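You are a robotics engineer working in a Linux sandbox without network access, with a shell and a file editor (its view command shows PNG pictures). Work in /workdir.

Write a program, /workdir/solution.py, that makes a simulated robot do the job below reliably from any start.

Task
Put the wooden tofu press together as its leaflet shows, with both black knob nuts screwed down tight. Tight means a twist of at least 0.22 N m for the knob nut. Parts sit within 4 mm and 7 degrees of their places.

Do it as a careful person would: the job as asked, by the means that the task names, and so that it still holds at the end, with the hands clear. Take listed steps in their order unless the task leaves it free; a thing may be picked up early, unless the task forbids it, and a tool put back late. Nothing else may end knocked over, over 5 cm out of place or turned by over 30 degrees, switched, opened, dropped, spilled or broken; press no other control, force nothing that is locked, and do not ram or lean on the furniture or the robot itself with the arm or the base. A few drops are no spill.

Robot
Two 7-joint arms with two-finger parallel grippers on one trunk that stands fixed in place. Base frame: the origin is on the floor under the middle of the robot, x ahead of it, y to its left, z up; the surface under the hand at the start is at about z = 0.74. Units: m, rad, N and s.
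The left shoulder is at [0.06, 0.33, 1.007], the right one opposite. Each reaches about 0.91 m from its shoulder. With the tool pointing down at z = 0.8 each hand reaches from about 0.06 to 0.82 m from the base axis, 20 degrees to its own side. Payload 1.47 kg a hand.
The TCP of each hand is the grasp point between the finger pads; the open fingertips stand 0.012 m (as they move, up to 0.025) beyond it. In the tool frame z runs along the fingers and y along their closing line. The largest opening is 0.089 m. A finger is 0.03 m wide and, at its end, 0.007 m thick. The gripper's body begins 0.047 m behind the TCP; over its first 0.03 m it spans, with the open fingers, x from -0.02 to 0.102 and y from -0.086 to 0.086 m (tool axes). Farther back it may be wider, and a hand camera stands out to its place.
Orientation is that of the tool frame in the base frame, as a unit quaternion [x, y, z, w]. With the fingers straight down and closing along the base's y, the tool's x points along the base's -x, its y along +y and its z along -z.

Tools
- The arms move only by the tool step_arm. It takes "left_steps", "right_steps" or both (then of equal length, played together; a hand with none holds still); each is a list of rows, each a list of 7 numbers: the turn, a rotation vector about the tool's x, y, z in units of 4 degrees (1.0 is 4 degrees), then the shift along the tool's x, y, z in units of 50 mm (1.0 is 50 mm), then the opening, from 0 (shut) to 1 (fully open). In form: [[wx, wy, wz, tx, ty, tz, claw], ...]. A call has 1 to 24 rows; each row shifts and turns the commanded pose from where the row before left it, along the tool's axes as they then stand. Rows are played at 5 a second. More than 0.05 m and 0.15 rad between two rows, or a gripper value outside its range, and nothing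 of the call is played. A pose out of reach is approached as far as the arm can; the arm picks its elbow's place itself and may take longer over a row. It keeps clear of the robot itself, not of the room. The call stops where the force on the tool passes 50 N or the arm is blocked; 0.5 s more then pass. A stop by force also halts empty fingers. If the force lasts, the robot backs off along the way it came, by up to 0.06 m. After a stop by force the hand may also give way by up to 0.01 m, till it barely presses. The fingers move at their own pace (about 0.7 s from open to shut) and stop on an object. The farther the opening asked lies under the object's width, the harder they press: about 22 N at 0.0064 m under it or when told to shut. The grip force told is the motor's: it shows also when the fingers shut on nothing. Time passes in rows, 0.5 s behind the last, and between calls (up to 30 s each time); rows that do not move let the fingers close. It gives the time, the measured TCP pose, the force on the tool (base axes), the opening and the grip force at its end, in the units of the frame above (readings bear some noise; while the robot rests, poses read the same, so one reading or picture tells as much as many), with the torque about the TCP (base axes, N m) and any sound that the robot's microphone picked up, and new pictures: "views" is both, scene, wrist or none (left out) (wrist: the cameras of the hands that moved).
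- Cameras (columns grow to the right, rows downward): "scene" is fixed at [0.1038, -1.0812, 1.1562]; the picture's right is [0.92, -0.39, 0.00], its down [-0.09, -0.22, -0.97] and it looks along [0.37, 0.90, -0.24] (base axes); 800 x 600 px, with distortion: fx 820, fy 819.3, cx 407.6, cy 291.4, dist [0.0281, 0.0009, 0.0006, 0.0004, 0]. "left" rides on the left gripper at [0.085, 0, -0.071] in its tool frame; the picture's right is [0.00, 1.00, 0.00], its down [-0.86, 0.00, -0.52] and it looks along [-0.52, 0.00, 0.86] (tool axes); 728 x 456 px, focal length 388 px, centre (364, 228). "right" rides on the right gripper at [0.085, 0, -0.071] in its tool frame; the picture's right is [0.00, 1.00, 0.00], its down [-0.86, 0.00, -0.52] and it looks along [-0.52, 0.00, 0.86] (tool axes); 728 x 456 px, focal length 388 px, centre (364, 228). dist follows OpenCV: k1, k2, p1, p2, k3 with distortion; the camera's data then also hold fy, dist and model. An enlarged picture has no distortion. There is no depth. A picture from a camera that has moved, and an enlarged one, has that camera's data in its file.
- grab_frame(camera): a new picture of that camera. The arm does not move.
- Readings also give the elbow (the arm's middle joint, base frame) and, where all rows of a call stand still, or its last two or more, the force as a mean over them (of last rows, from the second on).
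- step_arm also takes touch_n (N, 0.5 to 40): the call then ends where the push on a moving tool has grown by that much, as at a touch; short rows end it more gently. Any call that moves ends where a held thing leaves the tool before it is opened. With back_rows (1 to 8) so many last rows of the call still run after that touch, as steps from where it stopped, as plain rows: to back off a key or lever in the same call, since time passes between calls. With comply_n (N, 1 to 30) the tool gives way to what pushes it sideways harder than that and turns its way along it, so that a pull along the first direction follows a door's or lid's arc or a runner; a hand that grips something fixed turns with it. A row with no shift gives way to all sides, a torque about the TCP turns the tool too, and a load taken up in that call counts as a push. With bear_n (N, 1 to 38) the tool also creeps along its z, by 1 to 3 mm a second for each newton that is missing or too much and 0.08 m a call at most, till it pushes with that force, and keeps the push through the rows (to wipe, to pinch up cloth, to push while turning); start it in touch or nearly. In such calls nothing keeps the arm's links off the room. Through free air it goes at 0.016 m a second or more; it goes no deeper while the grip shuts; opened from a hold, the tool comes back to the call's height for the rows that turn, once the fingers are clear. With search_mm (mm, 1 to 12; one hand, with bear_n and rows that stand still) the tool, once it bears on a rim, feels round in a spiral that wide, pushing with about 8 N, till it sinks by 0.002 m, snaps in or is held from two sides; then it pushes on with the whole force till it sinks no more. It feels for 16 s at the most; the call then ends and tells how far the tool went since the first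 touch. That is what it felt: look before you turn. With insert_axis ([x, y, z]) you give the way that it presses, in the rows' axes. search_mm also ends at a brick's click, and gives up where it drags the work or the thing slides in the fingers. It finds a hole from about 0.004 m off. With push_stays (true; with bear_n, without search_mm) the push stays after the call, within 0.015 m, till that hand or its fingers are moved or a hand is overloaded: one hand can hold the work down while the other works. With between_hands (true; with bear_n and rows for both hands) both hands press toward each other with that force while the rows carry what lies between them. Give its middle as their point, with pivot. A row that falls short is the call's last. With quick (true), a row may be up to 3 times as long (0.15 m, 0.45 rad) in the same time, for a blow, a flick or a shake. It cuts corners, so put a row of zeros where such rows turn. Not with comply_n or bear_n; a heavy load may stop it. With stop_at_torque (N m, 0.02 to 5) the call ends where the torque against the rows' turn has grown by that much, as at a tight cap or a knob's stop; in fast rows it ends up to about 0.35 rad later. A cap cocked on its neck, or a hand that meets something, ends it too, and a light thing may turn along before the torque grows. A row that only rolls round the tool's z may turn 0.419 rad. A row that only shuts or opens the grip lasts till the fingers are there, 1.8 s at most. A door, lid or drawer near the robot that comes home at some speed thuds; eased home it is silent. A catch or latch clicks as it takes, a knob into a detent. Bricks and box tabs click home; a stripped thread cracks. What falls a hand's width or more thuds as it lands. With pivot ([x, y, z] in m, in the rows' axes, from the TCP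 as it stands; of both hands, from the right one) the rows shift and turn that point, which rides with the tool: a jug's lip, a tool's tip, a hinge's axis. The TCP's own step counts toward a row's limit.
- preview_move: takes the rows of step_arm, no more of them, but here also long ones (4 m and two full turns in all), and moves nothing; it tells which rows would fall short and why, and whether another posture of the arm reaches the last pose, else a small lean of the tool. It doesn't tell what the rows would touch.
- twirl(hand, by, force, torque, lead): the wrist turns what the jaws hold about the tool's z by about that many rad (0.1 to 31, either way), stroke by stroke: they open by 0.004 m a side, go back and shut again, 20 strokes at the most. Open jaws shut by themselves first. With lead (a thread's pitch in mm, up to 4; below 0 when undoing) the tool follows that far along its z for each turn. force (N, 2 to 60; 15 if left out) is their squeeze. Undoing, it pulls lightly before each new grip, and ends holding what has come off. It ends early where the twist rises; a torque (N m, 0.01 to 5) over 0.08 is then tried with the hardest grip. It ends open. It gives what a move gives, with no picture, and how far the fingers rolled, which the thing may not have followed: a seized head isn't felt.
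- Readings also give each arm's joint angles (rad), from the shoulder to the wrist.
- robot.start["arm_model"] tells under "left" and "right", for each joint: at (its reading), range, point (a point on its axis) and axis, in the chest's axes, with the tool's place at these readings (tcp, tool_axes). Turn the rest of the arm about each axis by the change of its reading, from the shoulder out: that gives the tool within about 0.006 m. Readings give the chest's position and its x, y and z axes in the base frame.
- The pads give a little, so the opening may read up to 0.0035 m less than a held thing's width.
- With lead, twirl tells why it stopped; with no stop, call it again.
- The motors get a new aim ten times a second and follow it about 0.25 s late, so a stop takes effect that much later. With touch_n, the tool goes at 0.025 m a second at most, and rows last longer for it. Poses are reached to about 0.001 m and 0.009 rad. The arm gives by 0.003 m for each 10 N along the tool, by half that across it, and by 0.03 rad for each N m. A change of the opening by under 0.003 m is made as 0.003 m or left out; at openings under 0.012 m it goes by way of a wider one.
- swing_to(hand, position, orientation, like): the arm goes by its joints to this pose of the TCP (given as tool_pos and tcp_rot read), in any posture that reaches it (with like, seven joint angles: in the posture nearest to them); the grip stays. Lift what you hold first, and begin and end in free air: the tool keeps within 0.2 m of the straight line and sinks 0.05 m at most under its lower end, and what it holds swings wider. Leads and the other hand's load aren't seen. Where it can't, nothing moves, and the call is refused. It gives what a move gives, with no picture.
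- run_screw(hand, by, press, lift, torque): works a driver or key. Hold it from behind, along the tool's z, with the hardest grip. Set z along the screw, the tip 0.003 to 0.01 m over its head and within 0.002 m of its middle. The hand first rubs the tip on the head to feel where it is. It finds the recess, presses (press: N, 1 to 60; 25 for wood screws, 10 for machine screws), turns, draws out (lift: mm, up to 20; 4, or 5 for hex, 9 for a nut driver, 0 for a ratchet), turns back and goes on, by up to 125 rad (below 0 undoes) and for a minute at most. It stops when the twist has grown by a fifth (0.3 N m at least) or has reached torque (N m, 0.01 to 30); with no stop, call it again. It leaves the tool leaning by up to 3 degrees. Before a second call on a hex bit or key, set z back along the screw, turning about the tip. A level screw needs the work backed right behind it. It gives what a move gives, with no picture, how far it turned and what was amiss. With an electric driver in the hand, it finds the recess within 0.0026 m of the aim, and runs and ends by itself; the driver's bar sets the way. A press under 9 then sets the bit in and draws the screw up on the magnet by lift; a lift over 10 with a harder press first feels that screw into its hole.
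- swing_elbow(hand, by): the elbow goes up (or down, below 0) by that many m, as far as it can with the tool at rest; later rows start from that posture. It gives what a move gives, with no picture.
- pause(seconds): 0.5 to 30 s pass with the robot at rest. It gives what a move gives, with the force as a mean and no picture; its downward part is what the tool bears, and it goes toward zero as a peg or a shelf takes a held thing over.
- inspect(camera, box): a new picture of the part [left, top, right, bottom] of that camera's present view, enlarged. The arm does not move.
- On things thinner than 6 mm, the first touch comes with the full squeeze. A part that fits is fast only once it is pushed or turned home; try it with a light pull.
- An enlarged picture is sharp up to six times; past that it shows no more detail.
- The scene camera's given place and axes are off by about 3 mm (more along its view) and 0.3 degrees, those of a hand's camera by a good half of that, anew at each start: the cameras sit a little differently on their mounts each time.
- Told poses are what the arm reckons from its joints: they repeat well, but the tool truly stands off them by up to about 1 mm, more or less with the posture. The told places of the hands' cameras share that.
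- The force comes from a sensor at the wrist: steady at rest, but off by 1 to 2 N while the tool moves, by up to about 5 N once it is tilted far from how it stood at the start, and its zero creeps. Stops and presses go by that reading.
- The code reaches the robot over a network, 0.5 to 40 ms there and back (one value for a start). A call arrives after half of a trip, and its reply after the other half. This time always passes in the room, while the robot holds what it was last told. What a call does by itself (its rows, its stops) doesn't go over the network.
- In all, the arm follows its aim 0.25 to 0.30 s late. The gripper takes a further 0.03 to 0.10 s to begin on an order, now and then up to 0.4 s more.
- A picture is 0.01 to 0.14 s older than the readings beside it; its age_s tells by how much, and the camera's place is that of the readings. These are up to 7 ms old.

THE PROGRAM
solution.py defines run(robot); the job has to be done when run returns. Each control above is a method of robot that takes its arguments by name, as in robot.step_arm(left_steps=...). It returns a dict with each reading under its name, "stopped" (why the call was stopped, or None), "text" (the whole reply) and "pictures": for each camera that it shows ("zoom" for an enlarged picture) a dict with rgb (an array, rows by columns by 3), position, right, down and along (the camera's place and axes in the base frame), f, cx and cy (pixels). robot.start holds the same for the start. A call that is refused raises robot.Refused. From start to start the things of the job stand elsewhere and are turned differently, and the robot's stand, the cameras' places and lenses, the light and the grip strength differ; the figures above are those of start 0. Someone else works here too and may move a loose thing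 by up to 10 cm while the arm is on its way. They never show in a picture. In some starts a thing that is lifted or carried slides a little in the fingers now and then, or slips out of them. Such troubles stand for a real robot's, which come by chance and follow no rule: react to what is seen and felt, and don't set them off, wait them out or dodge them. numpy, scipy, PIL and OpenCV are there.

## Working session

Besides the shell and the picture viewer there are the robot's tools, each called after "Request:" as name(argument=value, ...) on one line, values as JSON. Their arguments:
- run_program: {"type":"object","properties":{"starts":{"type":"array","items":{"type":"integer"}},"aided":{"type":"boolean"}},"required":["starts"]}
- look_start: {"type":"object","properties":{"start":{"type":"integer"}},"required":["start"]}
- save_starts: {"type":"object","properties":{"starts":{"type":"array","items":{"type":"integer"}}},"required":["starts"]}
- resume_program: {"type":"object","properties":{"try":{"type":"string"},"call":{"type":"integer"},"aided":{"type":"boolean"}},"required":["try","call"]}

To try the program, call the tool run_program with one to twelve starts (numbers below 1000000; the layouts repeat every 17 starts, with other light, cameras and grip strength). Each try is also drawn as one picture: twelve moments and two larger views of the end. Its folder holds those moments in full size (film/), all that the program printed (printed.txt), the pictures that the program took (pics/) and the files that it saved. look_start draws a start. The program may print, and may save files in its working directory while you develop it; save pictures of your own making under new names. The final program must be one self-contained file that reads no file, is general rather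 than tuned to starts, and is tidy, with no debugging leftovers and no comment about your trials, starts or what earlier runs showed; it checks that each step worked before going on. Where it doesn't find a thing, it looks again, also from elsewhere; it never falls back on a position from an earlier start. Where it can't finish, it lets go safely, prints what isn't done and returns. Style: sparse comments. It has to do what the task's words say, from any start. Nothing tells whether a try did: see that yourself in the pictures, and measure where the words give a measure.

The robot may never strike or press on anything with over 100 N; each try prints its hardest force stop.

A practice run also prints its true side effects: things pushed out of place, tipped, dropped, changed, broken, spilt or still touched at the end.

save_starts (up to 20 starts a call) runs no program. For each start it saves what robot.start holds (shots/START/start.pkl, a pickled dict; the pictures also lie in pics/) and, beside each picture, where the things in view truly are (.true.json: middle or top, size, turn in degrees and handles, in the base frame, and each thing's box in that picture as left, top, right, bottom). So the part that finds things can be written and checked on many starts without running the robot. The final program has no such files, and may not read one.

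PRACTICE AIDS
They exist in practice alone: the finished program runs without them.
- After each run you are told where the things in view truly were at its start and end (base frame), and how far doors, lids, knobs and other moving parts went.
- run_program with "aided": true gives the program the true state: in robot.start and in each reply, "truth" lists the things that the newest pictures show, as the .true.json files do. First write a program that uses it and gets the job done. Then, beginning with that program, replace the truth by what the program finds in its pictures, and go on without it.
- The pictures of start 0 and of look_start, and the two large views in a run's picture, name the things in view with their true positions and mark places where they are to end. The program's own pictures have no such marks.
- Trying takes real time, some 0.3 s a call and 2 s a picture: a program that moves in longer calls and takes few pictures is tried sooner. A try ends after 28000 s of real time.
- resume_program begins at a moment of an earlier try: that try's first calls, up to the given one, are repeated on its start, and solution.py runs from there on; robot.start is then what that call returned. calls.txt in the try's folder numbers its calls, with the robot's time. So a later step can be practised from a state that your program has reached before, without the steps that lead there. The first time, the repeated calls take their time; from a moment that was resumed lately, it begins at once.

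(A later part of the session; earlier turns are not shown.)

Request:
run_program(starts=[16,7], aided=true)

```text
start 16: the program ran to its end; ended at 974 s after 548 calls; force stops 0; side effects: none; picture: runs/044_start16/film.png
truly, at the start (base frame, m): tofu press base middle [0.703, 0.044, 0.811], turned -112.0 degrees; ribbed drain board middle [0.604, 0.28, 0.749], turned 130.0 degrees; grooved side board middle [0.75, 0.303, 0.779], turned -92.0 degrees; end board middle [0.7, 0.255, 0.774], turned -92.0 degrees; grooved side board middle [0.798, 0.301, 0.779], turned -92.0 degrees; end board middle [0.704, 0.355, 0.774], turned -92.0 degrees; pressing lid middle [0.548, -0.188, 0.767], turned -4.0 degrees; round pressing block middle [0.48, 0.122, 0.753], turned 31.0 degrees; stop sleeve middle [0.697, -0.148, 0.79], turned 59.0 degrees; stop sleeve middle [0.664, -0.203, 0.79], turned 59.0 degrees; cross bar middle [0.552, 0.04, 0.749], turned -88.0 degrees; knob nut middle [0.568, -0.297, 0.749], turned -27.0 degrees; knob nut middle [0.806, -0.193, 0.749], turned -89.0 degrees; baked mooncake middle [0.577, -0.395, 0.761], turned -100.0 degrees; green peg stand middle [0.681, -0.175, 0.755], turned -121.0 degrees; cooling board middle [0.622, -0.395, 0.745], turned -90.0 degrees
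truly, at the end (base frame, m): tofu press base middle [0.702, 0.044, 0.811], turned -112.0 degrees; grooved side board middle [0.669, 0.058, 0.785], turned 68.0 degrees; end board middle [0.678, -0.016, 0.79], turned -23.0 degrees; grooved side board middle [0.735, 0.03, 0.785], turned -112.0 degrees; end board middle [0.727, 0.104, 0.79], turned 158.0 degrees; pressing lid middle [0.703, 0.045, 0.804], turned 67.0 degrees; round pressing block middle [0.703, 0.045, 0.831], turned -21.0 degrees; stop sleeve middle [0.742, 0.142, 0.804], turned 36.0 degrees; stop sleeve middle [0.662, -0.053, 0.804], turned 82.0 degrees; cross bar middle [0.703, 0.045, 0.854], turned 68.0 degrees; knob nut middle [0.663, -0.053, 0.879], turned -7.0 degrees; knob nut middle [0.742, 0.142, 0.879], turned -38.0 degrees; silver divider middle [0.617, 0.585, 0.784], turned -90.0 degrees; silver divider middle [0.652, 0.585, 0.784], turned -90.0 degrees; baked mooncake middle [0.577, -0.395, 0.761], turned -100.0 degrees; red gift box left inner wall middle [0.585, -0.49, 0.741], turned to 0.0 degrees (shut 90.0, open 0.0)
truly, parts that move: red gift box left inner wall turns from 90 (shut) to 0 (open) degrees: 0 at the start, 0 to 0 on the way, 0 at the end
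Not done: 2 knob nut to tighten

start 7: the program ran to its end; ended at 517 s after 307 calls; force stops 0; side effects: none; picture: runs/044_start7/film.png
truly, at the start (base frame, m): tofu press base middle [0.703, 0.058, 0.811], turned -113.0 degrees; ribbed drain board middle [0.512, 0.337, 0.749], turned -101.0 degrees; grooved side board middle [0.725, 0.309, 0.779], turned -87.0 degrees; end board middle [0.679, 0.256, 0.774], turned -87.0 degrees; grooved side board middle [0.773, 0.311, 0.779], turned -87.0 degrees; end board middle [0.675, 0.356, 0.774], turned -87.0 degrees; pressing lid middle [0.523, -0.17, 0.767], turned 65.0 degrees; round pressing block middle [0.886, -0.25, 0.753], turned 101.0 degrees; stop sleeve middle [0.732, -0.152, 0.79], turned 95.0 degrees; stop sleeve middle [0.738, -0.216, 0.79], turned 95.0 degrees; cross bar middle [0.547, 0.133, 0.749], turned 91.0 degrees; knob nut middle [0.611, -0.238, 0.749], turned 100.0 degrees; knob nut middle [0.77, -0.303, 0.749], turned 173.0 degrees; silver divider middle [0.617, 0.585, 0.784], turned -90.0 degrees; silver divider middle [0.652, 0.585, 0.784], turned -90.0 degrees; copper divider middle [0.687, 0.585, 0.784], turned -90.0 degrees
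truly, at the end (base frame, m): tofu press base middle [0.703, 0.058, 0.811], turned -113.0 degrees; ribbed drain board middle [0.703, 0.058, 0.768], turned 67.0 degrees; grooved side board middle [0.67, 0.072, 0.785], turned 67.0 degrees; end board middle [0.677, -0.003, 0.79], turned -23.0 degrees; grooved side board middle [0.736, 0.044, 0.785], turned -113.0 degrees; end board middle [0.729, 0.118, 0.79], turned 157.0 degrees; pressing lid middle [0.523, -0.17, 0.767], turned 65.0 degrees; round pressing block middle [0.886, -0.25, 0.753], turned 101.0 degrees; stop sleeve middle [0.732, -0.152, 0.79], turned 95.0 degrees; stop sleeve middle [0.738, -0.216, 0.79], turned 95.0 degrees; cross bar middle [0.547, 0.133, 0.749], turned 91.0 degrees; knob nut middle [0.611, -0.238, 0.749], turned 100.0 degrees; knob nut middle [0.77, -0.303, 0.749], turned 173.0 degrees; green peg stand middle [0.735, -0.184, 0.755], turned -85.0 degrees; baked mooncake middle [0.577, -0.395, 0.761], turned -100.0 degrees; tofu press leaflet middle [0.937, 0.033, 0.873], turned -94.0 degrees
truly, parts that move: red gift box left wall top turns from 90 (shut) to 0 (open) degrees: 0 at the start, 0 to 0 on the way, 0 at the end
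 get through (None)
Trouble: the left arm did not get through (None)
Trouble: the left arm did not get through (None)
Trouble: the left arm did not get through (None)
Trouble: the left arm did not get through (None)
Trouble: the left arm did not get through (None)
Trouble: the left arm did not get through (None)
Trouble: the left arm did not get through (None)
Trouble: the left arm did not get through (None)
Trouble: the left arm did not get through (None)
Trouble: the left arm did not get through (None)
Not done: 1 lid to put in, 1 pressing block to put in, 2 sleeve to put in, 1 cross bar to
```

```bash
cd /workdir; ls; ls runs | tail -8; wc -l src/*.py; cat dev/log.sh; cat dev/build.sh
```

```text
__pycache__
dev
old
pics
runs
shots
solution.py
src
start0
041_start4
042_start4
043_start15
043_start16
043_start19
043_start22
044_start16
044_start7
   218 src/a_geometry.py
   258 src/b_parts.py
   133 src/c_fit.py
   234 src/d_find.py
   182 src/e_hand.py
   199 src/f_plan.py
   292 src/g_scene.py
    55 src/g_wrench.py
   501 src/h_job.py
  2072 total
#!/bin/bash
sed -E 's/  */ /g; s/\[ /[/g; s/ \]/]/g; s/array\(//g; s/ b (0\.[89][0-9]*|1) 0\.[789][0-9]* [0-9]+//g' /workdir/runs/$1/log.txt | cut -c1-170
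#!/bin/bash
cd /workdir; if [ "$1" = final ]; then cat src/*.py | grep -v 'self.note(' > solution.py; else cat src/*.py dev/hooks.py "$@" > solution.py; fi; python3 -m py_compile solution.py && wc -l solution.py
```

```bash
cd /workdir; cat src/h_job.py
```

```text
# ---------------------------------------------------------------- the job

FINDING_ORDER = (BAR, DRAIN, SIDE, END, LID, SLEEVE, BLOCK, NUT)
OUTLOOKS = (((0.52, 0.24), (0.78, 0.24)), ((0.46, 0.13), (0.72, 0.33)), ((0.48, 0.35), (0.74, 0.13)))
ATTEMPTS, FAIR_COST = 14, 30


class Job:
    def __init__(self, robot):
        self.robot, self.hands = robot, [Hand(robot, side) for side in ('left', 'right')]
        self.scene, self.avoided, self.outlooks = Scene(), [], itertools.cycle(OUTLOOKS)
        self.surveyed, self.lost = False, []

    # moving about and looking

    def travel(self, hand, goal, opening=None):
        for other in self.hands:
            if other is not hand and not other.parked:
                self.park(other)
        hand.parked = False
        up, across, down = best_way(hand, goal, opening, self.scene.heights(hand.load))
        hand.follow(up, 3)
        hand.straighten()
        hand.opening = opening or hand.opening
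        hand.follow(across, 3)
        hand.follow(down, 2, **({'touch_n': GUARD} if goal[2, 3] < TABLE + 0.25 else {}))

    def park(self, hand):
        hand.parked = True
        self.travel(hand, hand.watching(np.array([0.68, 0.06, TABLE + 0.1])), WIDEST)
        hand.parked = True

    def look_at(self, point, earlier=()):
        """A close picture of the point, from another side than the earlier pictures."""
        heights, options = self.scene.heights(), []
        for hand, distance, tilt, roll in itertools.product(self.hands, (0.24, 0.3), (0, 15, 30, 45), (0, -1, 1, -2, 2)):
            T = hand.facing(point, distance, tilt * DEG, roll)
            eye = apply(T, MOUNT[:3, 3])
            hidden = any(shape.hides(apply(inv(S), eye), apply(inv(S), [point + 0.03 * unit(eye - point)]), 0)[0]
                         for shape, S in self.scene.shapes())
            cost = (0.3 * hand.strain(T) + 3 * heights.cost(apply(T, hand_shape(WIDEST, WIDEST).skin)) + 10 * distance
                    + 8 * (1 - unit(eye - point)[2]) + 0.5 * hand.parked + 3 * hidden
                    + sum(3 * np.exp(-np.square(norm(eye - view.camera[:3, 3]) / 0.08)) for view in earlier))
            options.append((cost, hand, T))
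        cost, hand, T = min(options, key=lambda option: option[0])
        if cost == np.inf:
            raise Trouble('no place to look from')
        self.travel(hand, T, WIDEST)
        return hand.look()

    def look_round(self, point, count, earlier=()):
        views = list(earlier)
        for _ in range(count):
            views.append(self.look_at(point, views))
        return views

    def overview(self):
        views, places = [], next(self.outlooks)
        for hand in self.hands:
            for x, y in places:
                self.travel(hand, hand.facing(np.array([x, 0.03 + y * hand.outward, TABLE]), 0.42, 31 * DEG), WIDEST)
                views.append(hand.look())
        return views

    def survey(self):
        for hand in self.hands:
            hand.go(hand.within_reach(shifted(hand.T, max(1.06 - hand.T[2, 3], 0) * Z)))
        views = self.overview()
        for hand in self.hands:
            hand.table_tint = table_tint([view for view in views if view.hand is hand])
        scene = self.scene = Scene()
        scene.base = Thing(BASE, scene.candidates(BASE, views)[0][1])
        scene.things.append(scene.base)
        for hand in self.hands[::-1]:
            for roll in (-135, -45, 45, 135):
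                poses = [hand.facing(apply(scene.base.T, 0.02 * Z), 0.31, tilt * DEG, roll * DEG)
                         for tilt in range(0, 45, 5)]
                self.travel(hand, min(poses, key=hand.strain))
                views.append(hand.look())
            scene.base.T = calibrate(hand, views[-4:], scene.base.T)
        scene.find_leaflet(views)
        for _ in range(2):
            for kind in FINDING_ORDER:
                self.find_laid_out(kind, views)
            if all(len(scene.of(kind)) == kind.count for kind in STEPS):
                break
            views += self.overview()
        scene.find_holders(views)
        scene.map_table(views)
        self.surveyed = True

    def find_laid_out(self, kind, views):
        scene = self.scene
        for merit, T in scene.candidates(kind, views) if len(scene.of(kind)) < kind.count else ():
            thing = Thing(kind, T)
            if len(scene.of(kind)) == kind.count or scene.collides(thing, T):
                continue
            if FAINT < merit < SURE:
                views.append(self.look_at(thing.middle))
                merit, thing.T = scene.refined(thing, views[-1:], T)
            if merit > LIKELY:
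                scene.things.append(thing)

    def find_again(self, kind, views, last):
        """Looks for a part that may lie anyhow, where the pictures suggest it and where it was last."""
        scene, visited, best = self.scene, [], (0.0, None)
        spots = scene.spots(kind, views) + [(0.4, np.r_[point[:2], TABLE + 0.02]) for point in last]
        self.note('spots', kind.name, *[(round(float(s), 2), *(p * 1e3).round().tolist()) for s, p in spots])
        for _, spot in sorted(spots, key=first, reverse=True):
            if best[0] > CERTAIN or len(visited) > 3 or any(norm((spot - other)[:2]) < 0.06 for other in visited):
                continue
            visited.append(spot)
            close = self.look_round(spot, 3)
            merit, T = scene.locate(kind, close, spot)
            self.note('located', kind, merit, T)
            if merit > FAINT and (merit < CERTAIN or norm(apply(T, kind.middle) - spot) > 0.06):
                spot = apply(T, kind.middle)
                merit, T = scene.locate(kind, self.look_round(spot, 2, close), spot)
                self.note('located', kind, merit, T)
            best = max(best, (merit, T), key=first)
        if best[0] < SURE - 0.05:
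            return False
        scene.things.append(Thing(kind, best[1], found=True))
        scene.things[-1].seat = scene.seat_of(kind, best[1])
        return True

    def refresh(self):
        """Looks over the whole table again."""
        scene = self.scene
        self.lost += [thing for thing in scene.things if thing.lost]
        scene.things = [thing for thing in scene.things if not thing.lost]
        views = self.overview()
        try:
            scene.follow_press(views)
        except Trouble:
            self.find_press(views)
        for thing in [thing for thing in scene.things if thing.seat is None and thing is not scene.base]:
            merit, T = scene.refined(thing, views, thing.T)
            if merit < SURE:
                merit, T = scene.refined(thing, [self.look_at(thing.middle)], thing.T)
                self.note('doubt', thing.kind.name, merit)
            if merit < LIKELY:
                scene.things.remove(thing)
                self.lost.append(thing)
        scene.find_holders(views)
        for kind in STEPS:
            last = [thing.middle for thing in self.lost if thing.kind is kind][-kind.count:]
            while len(scene.of(kind)) < kind.count and self.find_again(kind, views, last):
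                pass
        self.check(self.look_round(apply(scene.base.T, 0.04 * Z), 1))

    def find_press(self, views):
        scene = self.scene
        T = Scene().candidates(BASE, views)[0][1]
        scene.move_base(min((T @ twin for twin in BASE.twins), key=lambda T: apart(T, scene.base.T)[1]))
        scene.follow_press(self.look_round(scene.base.middle, 2))

    # taking and placing

    def take(self, thing, plan):
        scene, hand, grip, name = self.scene, plan.hand, plan.grip, thing.kind.name
        grasp = leaned(plan.start @ grip.T, plan.lean)
        self.travel(hand, hand.within_reach(shifted(grasp, 2 * LIFT * plan.way)), grip.gap)
        merit, T = scene.refined(thing, [hand.look()], plan.start)
        there = merit > LIKELY and np.less(apart(T, plan.start), (8 * MM, 8 * DEG)).all()
        if not there and not thing.found:
            thing.lost = True
            raise Lost(f'the {name} is not where it was seen')
        thing.T, thing.found = T if there else plan.start, False
        grasp = leaned(thing.T @ grip.T, plan.lean)
        hand.go(shifted(grasp, LIFT * plan.way))
        if hand.feel(grasp[:3, 3] - hand.T[:3, 3], step=3 * MM) and apart(hand.T, grasp)[0] > 3 * MM:
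            thing.lost = True
            raise Trouble(f'the fingers met something above the {name}')
        if not hand.close_on(grip.width):
            thing.lost = True
            hand.open(grip.gap)
            raise Trouble(f'the fingers did not close on the {name}')
        held = inv(hand.T) @ thing.T
        slid = (apply(held, thing.kind.middle) - apply(inv(grip.T), thing.kind.middle)) * (1, 0, 1)
        hand.load, hand.grip, thing.seat = thing, grip._replace(T=inv(shifted(inv(grip.T), slid))), None
        self.note('gripped', hand, slid)
        hand.play(between(hand.T, shifted(hand.T, LIFT * way_up(grasp)), 8 * MM))

    def side_views(self, hand, base):
        """The load as the parked hand sees it, in the tool's frame. The base, which stands at base, lines both up."""
        scene, other = self.scene, next(other for other in self.hands if other is not hand)
        body = (hand_shape(hand.grip.width, hand.grip.width), hand.T)
        load = (hand.load.kind.shape, hand.T @ inv(hand.grip.T))
        press, members = scene.press()
        view = other.zoom_on(apply(base, BASE.shape.skin))
        found = fit(press, base, [view], scene.shapes(hand.load, *members) + [body, load], [3 * MM] * 3 + [0.002] * 3, scan=2)
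        self.note('side', found, base)
        if found.score < LIKELY:
            return []
        view = other.zoom_on(apply(load[1], load[0].skin)).moved(base @ inv(found.T))
        view.fingers = Group([(shape, inv(view.tool) @ T) for shape, T in scene.shapes(hand.load) + [body]])
        return [view.moved(inv(hand.T))]

    def held_pose(self, hand, views):
        """Where the load sits in the hand, by views in the tool's frame. It can only slide and turn between the pads."""
        shape, taken = hand.load.kind.shape, inv(hand.grip.T)
        across = np.abs(taken[1, :3]) > 0.7
        loose = np.r_[np.where(across, MM, 6 * MM), np.where(across, 0.1, 0.008)]
        fits = [fit(shape, taken, views, (), loose, reaches, 3) for reaches in ((), (4, 2))]
        fits.append(fit(shape, taken, views, (), loose, (), 3, shifted(taken, -4 * MM * hand.T[2, :3])))
        best = max(fits, key=lambda found: found.score)
        if best.score < 0.8:
            slips = itertools.product(np.arange(-2, 3) * 0.008, [0], np.arange(4) * 0.008, [0], np.arange(-11, 12) * 0.15, [0])
            rough = sorted((fit(shape, nudge(slip) @ taken, views[:1], (), loose) for slip in slips), key=weight)
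            best = max([best] + [fit(shape, found.T, views, (), loose, (2,), 3) for found in rough[-6:]], key=weight)
        self.note('held', hand, fits, best, taken)
        if best.score > LIKELY and np.less(apart(best.T, taken), (0.015, 0.2)).all():
            return best.T
        hand.grip = hand.grip._replace(T=inv(best.T if best.score > LIKELY else taken))
        raise Trouble(f'the {hand.load.kind.name} sits askew in the fingers')

    def seat_seen(self, view, kind, place):
        """The place on the base as this picture shows it."""
        scene = self.scene
        base = scene.follow_press([view])
        if kind is not BLOCK:
            return base @ place
        lid = scene.of(LID)[0]
        T = base @ inv(scene.base.T) @ lid.T
        peg = scene.fit(lid, [view], T, (2 * MM, 2 * MM, MM, 0.005, 0.005, 0.02), scan=2)
        return shifted(base @ place, apply(peg.T, 0.05 * Z) - apply(T, 0.05 * Z))

    def aim(self, hand, place, offset, attempt):
        """Brings the load just over its place. Gives how it sits in the hand, and that place."""
        scene, thing, kind = self.scene, hand.load, hand.load.kind
        over = shifted(scene.base.T @ place @ hand.grip.T, (kind.mouth + HOVER) * Z)
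        heights, skin = scene.heights(thing), hand.skin()
        asides = [hand.within_reach(shifted(over, 9 * MM * (x * over[:3, 0] + y * over[:3, 1]) * (1, 1, 0) + z * Z))
                  for z in (8 * MM, 20 * MM) for x in (-1, 1) for y in (-1, 1)]
        self.travel(hand, sorted(asides, key=lambda T: heights.cost(apply(T, skin)))[attempt % 2])
        view = hand.look()
        earlier = [v.moved(inv(hand.T)) for v in (view, *hand.close_ups(view))]
        earlier += self.side_views(hand, scene.follow_press([view]))
        for look in range(4):
            view = hand.look() if look else view
            held = self.held_pose(hand, earlier + [view.moved(inv(hand.T))] * look) if look < 2 else held
            thing.T = hand.T @ held
            seat = self.seat_seen(view, kind, place)
            if kind.folds > 2:
                seat = swung(seat, seat[:3, 3], Z * spin_of(thing.T[:3, :3] @ seat[:3, :3].T))
            goal = shifted(seat, (kind.mouth + HOVER) * seat[:3, 2] * np.sign(seat[2, 2]) + offset)
            miss = norm((apply(goal, kind.shape.skin) - apply(thing.T, kind.shape.skin))[:, :2], axis=1).max()
            self.note('miss', miss * 1e3)
            if miss > 0.6 * MM:
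                hand.go(goal @ inv(held))
            if look and miss < 1.5 * MM:
                break
        return held, seat

    def lower(self, hand, held, seat):
        """Lowers the load, gently where it meets the press. Gives None once it is in, else where it landed."""
        kind, free = hand.load.kind, (hand.force, hand.torque)

        def left():
            return apply(hand.T @ held, kind.middle)[2] - apply(seat, kind.middle)[2]

        def sink(to, force, step):
            return left() > to and hand.feel((to - left()) * Z, force, step)

        stopped = sink(kind.mouth + 3 * MM, 4, 2.5 * MM) or sink(kind.mouth - 3.5 * MM, 2.5, 0.6 * MM)
        self.note('mouth', left() * 1e3, stopped)
        if stopped and left() > kind.home:
            hand.play([shifted(hand.T, -2 * MM * Z)] * 4)
            force, torque = hand.force - free[0], hand.torque - free[1]
            below = (apply(hand.T @ held, kind.shape.skin)[:, 2].min() - hand.T[2, 3]) * Z
            lever = np.cross(Z, torque - np.cross(below, force)) / max(force[2], 1)
            landed = apply(inv(hand.T @ held), hand.T[:3, 3] + lever + below)
            allowed = min(0.25 / (norm(lever) + 1e-6), 7) - force[2]
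            self.note('landed', left() * 1e3, force, landed * 1e3, allowed)
            if kind is END or force[2] > 1.5 and allowed < 1 or sink(kind.mouth - 3.5 * MM, max(allowed, 2.5), 0.5 * MM):
                return None if left() < kind.home else landed
        if kind is END:  # it slides the last bit by itself: held to the bottom, it could lever a side board over
            sink(15 * MM, 6, 3 * MM)
        elif not sink(3 * MM, 6, 3 * MM) or not sink(3 * MM, 10, MM):
            sink(-3.5 * MM, 4, MM)
        self.note('down', left() * 1e3)
        return None if left() < kind.home else np.zeros(3)

    def insert(self, hand, place):
        """Lowers the load into its place on the base and lets go."""
        thing, kind, offset = hand.load, hand.load.kind, np.zeros(3)
        for attempt in range(7):
            held, seat = self.aim(hand, place, offset, attempt)
            hover = hand.T
            landed = self.lower(hand, held, seat)
            if landed is None:
                hand.release()
                thing.T = self.scene.base.T @ place
                return
            missed = (apply(hand.T @ held, kind.middle) - apply(seat, kind.middle)) * (1, 1, 0)
            rim = np.sign(landed) * (np.abs(landed) > kind.rim) * (1, 1, 0)
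            if rim.any():
                offset = (offset + missed) / 2 - seat[:3, :3] @ rim * 1.1 * MM
            else:
                offset = seat[:3, :3] @ turn(Z * (attempt * 2.4)) @ Y * 1.2 * MM * (attempt > 0)
            self.note('retry', offset * 1e3)
            hand.go(shifted(hand.T, (hover[2, 3] - hand.T[2, 3]) * Z))
        raise Trouble(f'the {kind.name} does not go in')

    def check(self, views, new=None):
        """Makes sure that the new part and the loose boards sit in their places."""
        scene = self.scene
        things = dict.fromkeys([new] * bool(new) + scene.seated(SIDE) + scene.seated(END))
        for thing in [thing for thing, found in scene.misplaced(things, views) if thing is new or found.seen > 30]:
            for _, found in scene.misplaced([thing], self.look_round(thing.middle, 2)):
                leans = thing.kind is SIDE and found.score > LIKELY
                thing.seat, thing.T, thing.found, thing.lost = None, found.T, leans, not leans
                raise Lost(f'the {thing.kind.name} does not sit in its place')

    def take_out(self, thing):
        """Stands a part that is in the way of an earlier one on the table."""
        plan = self.plan(thing, thing.T, [self.scene.stop_overs(thing, [np.eye(4)]), [thing.T]], np.inf)
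        if not plan or self.scene.seated(BAR):
            raise Trouble(f'the {thing.kind.name} does not come out again')
        self.take(thing, plan)
        self.put_down(plan.hand, plan.goal)

    def put_down(self, hand, goal):
        """Stands the load on the table."""
        thing = hand.load
        self.travel(hand, hand.within_reach(shifted(goal @ hand.grip.T, LIFT * Z)))
        view = hand.look()
        with suppress(Trouble):
            views = [v.moved(inv(hand.T)) for v in (view, *hand.close_ups(view))]
            hand.grip = hand.grip._replace(T=inv(self.held_pose(hand, views)))
        hand.go(shifted(goal @ hand.grip.T, HOVER * Z))
        hand.feel(-2 * HOVER * Z, 2.5, MM)
        self.note('stood', lowest(thing.kind, hand.T @ inv(hand.grip.T)) * 1e3 - 740)
        hand.release()
        thing.T = fallen(thing.kind, goal)

    def put_away(self, hand):
        """Frees the hand by standing its load on a free place."""
        thing, grip, kind = hand.load, hand.grip, hand.load.kind
        heights, skin = self.scene.heights(thing), hand_shape(grip.width, grip.gap).skin
        for rests in ([np.eye(4)], kind.tipped, [squared(kind, hand.T @ inv(grip.T), np.pi)]):
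            goals = self.scene.stop_overs(thing, [rest @ twin for rest in rests for twin in kind.twins[:4]])
            costs = [hand.strain(T @ grip.T) + heights.cost(apply(T @ grip.T, skin)) for T in goals]
            if min(costs, default=np.inf) < np.inf:
                return self.put_down(hand, goals[np.argmin(costs)])
        raise Trouble(f'no free place for the {kind.name}')

    def plan(self, thing, T, stages, bound):
        """The first move of a chain that takes the thing from T through one pose of each stage."""
        kind, goals, heights = thing.kind, stages[0], self.scene.heights(thing)
        rise = LIFT if stages[1:] else kind.mouth + HOVER
        for _ in range(3):
            plan = best_plan(kind, T, goals, rise, heights, self.hands, self.avoided, bound)
            if plan is None or not stages[1:] or self.plan(thing, fallen(kind, plan.goal), stages[1:], bound):
                return plan
            goals = [G for G in goals if np.greater(apart(G, plan.goal), (0.1, 40 * DEG)).any()]
        return None

    def detour(self, thing, seats):
        """The first move for a part that no one grip takes to a seat."""
        kind = thing.kind
        upright, tipped, as_is = (self.scene.stop_overs(thing, rests) for rests in
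                                  ([np.eye(4)], kind.tipped, [squared(kind, thing.T, np.pi)]))
        chains = [[upright], [tipped], [tipped, upright], [as_is], [as_is, upright], [as_is, tipped],
                  [as_is, tipped, upright]]
        for bound, chain in itertools.product((FAIR_COST, np.inf), chains):
            plan = self.plan(thing, thing.T, chain + [seats], bound)
            if plan:
                return plan
        thing.lost = True
        raise Trouble(f'the {kind.name} lies where neither hand can take it')

    def install(self, kind):
        """Puts one part of that kind in, or stands it where it can be gripped better."""
        scene = self.scene
        for end in scene.seated(END) * (kind is SIDE):
            self.take_out(end)
        twins = [about(Z, angle) for angle in range(0, 360, 15)] if kind is NUT else kind.twins
        seats = {k: [scene.base.T @ seat @ twin for twin in twins] for k, seat in scene.free_seats(kind).items()}
        plans = {(thing, k): self.plan(thing, thing.T, [seats[k]], FAIR_COST)
                 for thing in scene.of(kind) if thing.seat is None for k in seats}
        if not plans:
            raise Trouble(f'one {kind.name} is missing')
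        costs = {pair: plan.cost if plan else FAIR_COST for pair, plan in plans.items()}
        totals = {(thing, k): sum(costs[other, j] for other, j in costs if (other is thing) == (j == k))
                  for thing, k in costs}
        thing, k = min(costs, key=lambda pair: (not pair[0].found, totals[pair], costs[pair]))
        plan = plans[thing, k] or self.detour(thing, sum(seats.values(), []))
        self.note('plan', thing, k if plans[thing, k] else 'aside', plan)
        hand, place = plan.hand, inv(scene.base.T) @ plan.goal
        try:
            self.take(thing, plan)
            if not plans[thing, k]:
                return self.put_down(hand, plan.goal)
            self.insert(hand, place)
        except Trouble as trouble:
            if not isinstance(trouble, Lost):
                self.avoided.append((hand, (plan.goal if hand.load else plan.start) @ plan.grip.T))
            raise
        thing.seat = k
        self.check([hand.look()], thing)

    # screwing down

    def tighten(self, nut):
        scene = self.scene
        scene.follow_press([self.look_at(apply(scene.base.T, 0.04 * Z))])
        wrench = Wrench(nut.T, scene.base.T[2, 3] + BAR_TOP * MM, scene.heights(nut), self.hands)
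        hand, turned = wrench.hand, 0
        self.note('strokes', hand.side, np.arccos(-wrench.grip.T[2, 2]) / DEG, wrench.low / DEG, wrench.high / DEG)
        self.travel(hand, shifted(wrench.at(wrench.high), LIFT * Z), wrench.grip.gap)
        for stroke in range(70):
            view = hand.look()
            seen = max((scene.fit(nut, [view], wrench.T @ about(Z, angle), (3 * MM, 3 * MM, MM, 0.005, 0.005, 0.1), scan=2)
                        for angle in ((0,) if stroke else (0, 20, 40))), key=lambda found: found.score)
            self.note('nut', seen, wrench.T, turned)
            if seen.score < LIKELY or turned > 10 * 2 * np.pi:
                break
            wrench.T = flat_pose(*seen.T[:2, 3], yaw_of(seen.T), seen.T[2, 3])
            nut.T = flat_pose(*nut.T[:2, 3], yaw_of(seen.T), seen.T[2, 3])
            start = wrench.high + 0.1 - (wrench.high + 0.1 - yaw_of(wrench.T)) % (SIXTH / 2)
            if not stroke:
                hand.go(shifted(wrench.at(start), LIFT * Z))
                if hand.feel(-LIFT * Z) and apart(hand.T, wrench.at(start))[0] > 3 * MM:
                    break
            wrench.swing(start)
            twist, slipped = wrench.stroke()
            self.note('stroke', twist, slipped, wrench)
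            turned += start - wrench.angle
            if twist > (TIGHT_ENOUGH if slipped else TIGHT):
                nut.tight = wrench.T[2, 3] < wrench.bottom + 3 * MM
                break
            wrench.swing(wrench.high)
        hand.rise(LIFT)
        if not nut.tight:
            self.check([hand.look()], nut)
            raise Trouble('the knob nut did not get tight')

    # the whole job

    def assemble(self):
        scene = self.scene
        for _ in range(30):
            if scene.wanting():
                self.install(scene.wanting()[0])
        if scene.wanting():
            raise Trouble(f'the {scene.wanting()[0].name} is not in yet')
        for nut in scene.of(NUT):
            if not nut.tight:
                self.tighten(nut)
        self.check(self.look_round(apply(scene.base.T, 0.04 * Z), 2))

    def free_hands(self):
        for hand in self.hands:
            if hand.load:
                try:
                    hand.rise(LIFT)
                    self.put_away(hand)
                except Trouble:
                    if hand.load:
                        hand.load.lost = True
                        hand.feel(-0.3 * Z, 3)
                        hand.release()
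            if hand.T[2, 3] < TABLE + 0.2:
                hand.open(max(hand.opening, hand.gap + 2 * PLAY))
                hand.rise(TABLE + 0.2 - hand.T[2, 3])

    def work(self):
        for attempt in range(ATTEMPTS):
            try:
                if self.surveyed:
                    self.refresh()
                else:
                    self.survey()
                self.assemble()
                break
            except (Trouble, self.robot.Refused) as trouble:
                print(f'Trouble: {trouble}')
                with suppress(Trouble):
                    self.free_hands()
        for hand in self.hands:
            with suppress(Trouble):
                self.park(hand)
        self.report()

    def report(self):
        scene = self.scene
        left = [f'{kind.count - len(scene.seated(kind))} {kind.name} to put in' for kind in scene.wanting()]
        loose = NUT.count - sum(nut.tight for nut in scene.of(NUT))
        if loose:
            left.append(f'{loose} knob nut to tighten')
        print('Not done: ' + ', '.join(left) if left else 'The press is together and both knob nuts are tight.')

    def note(self, *args):
        pass


def run(robot):
    Job(robot).work()
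```

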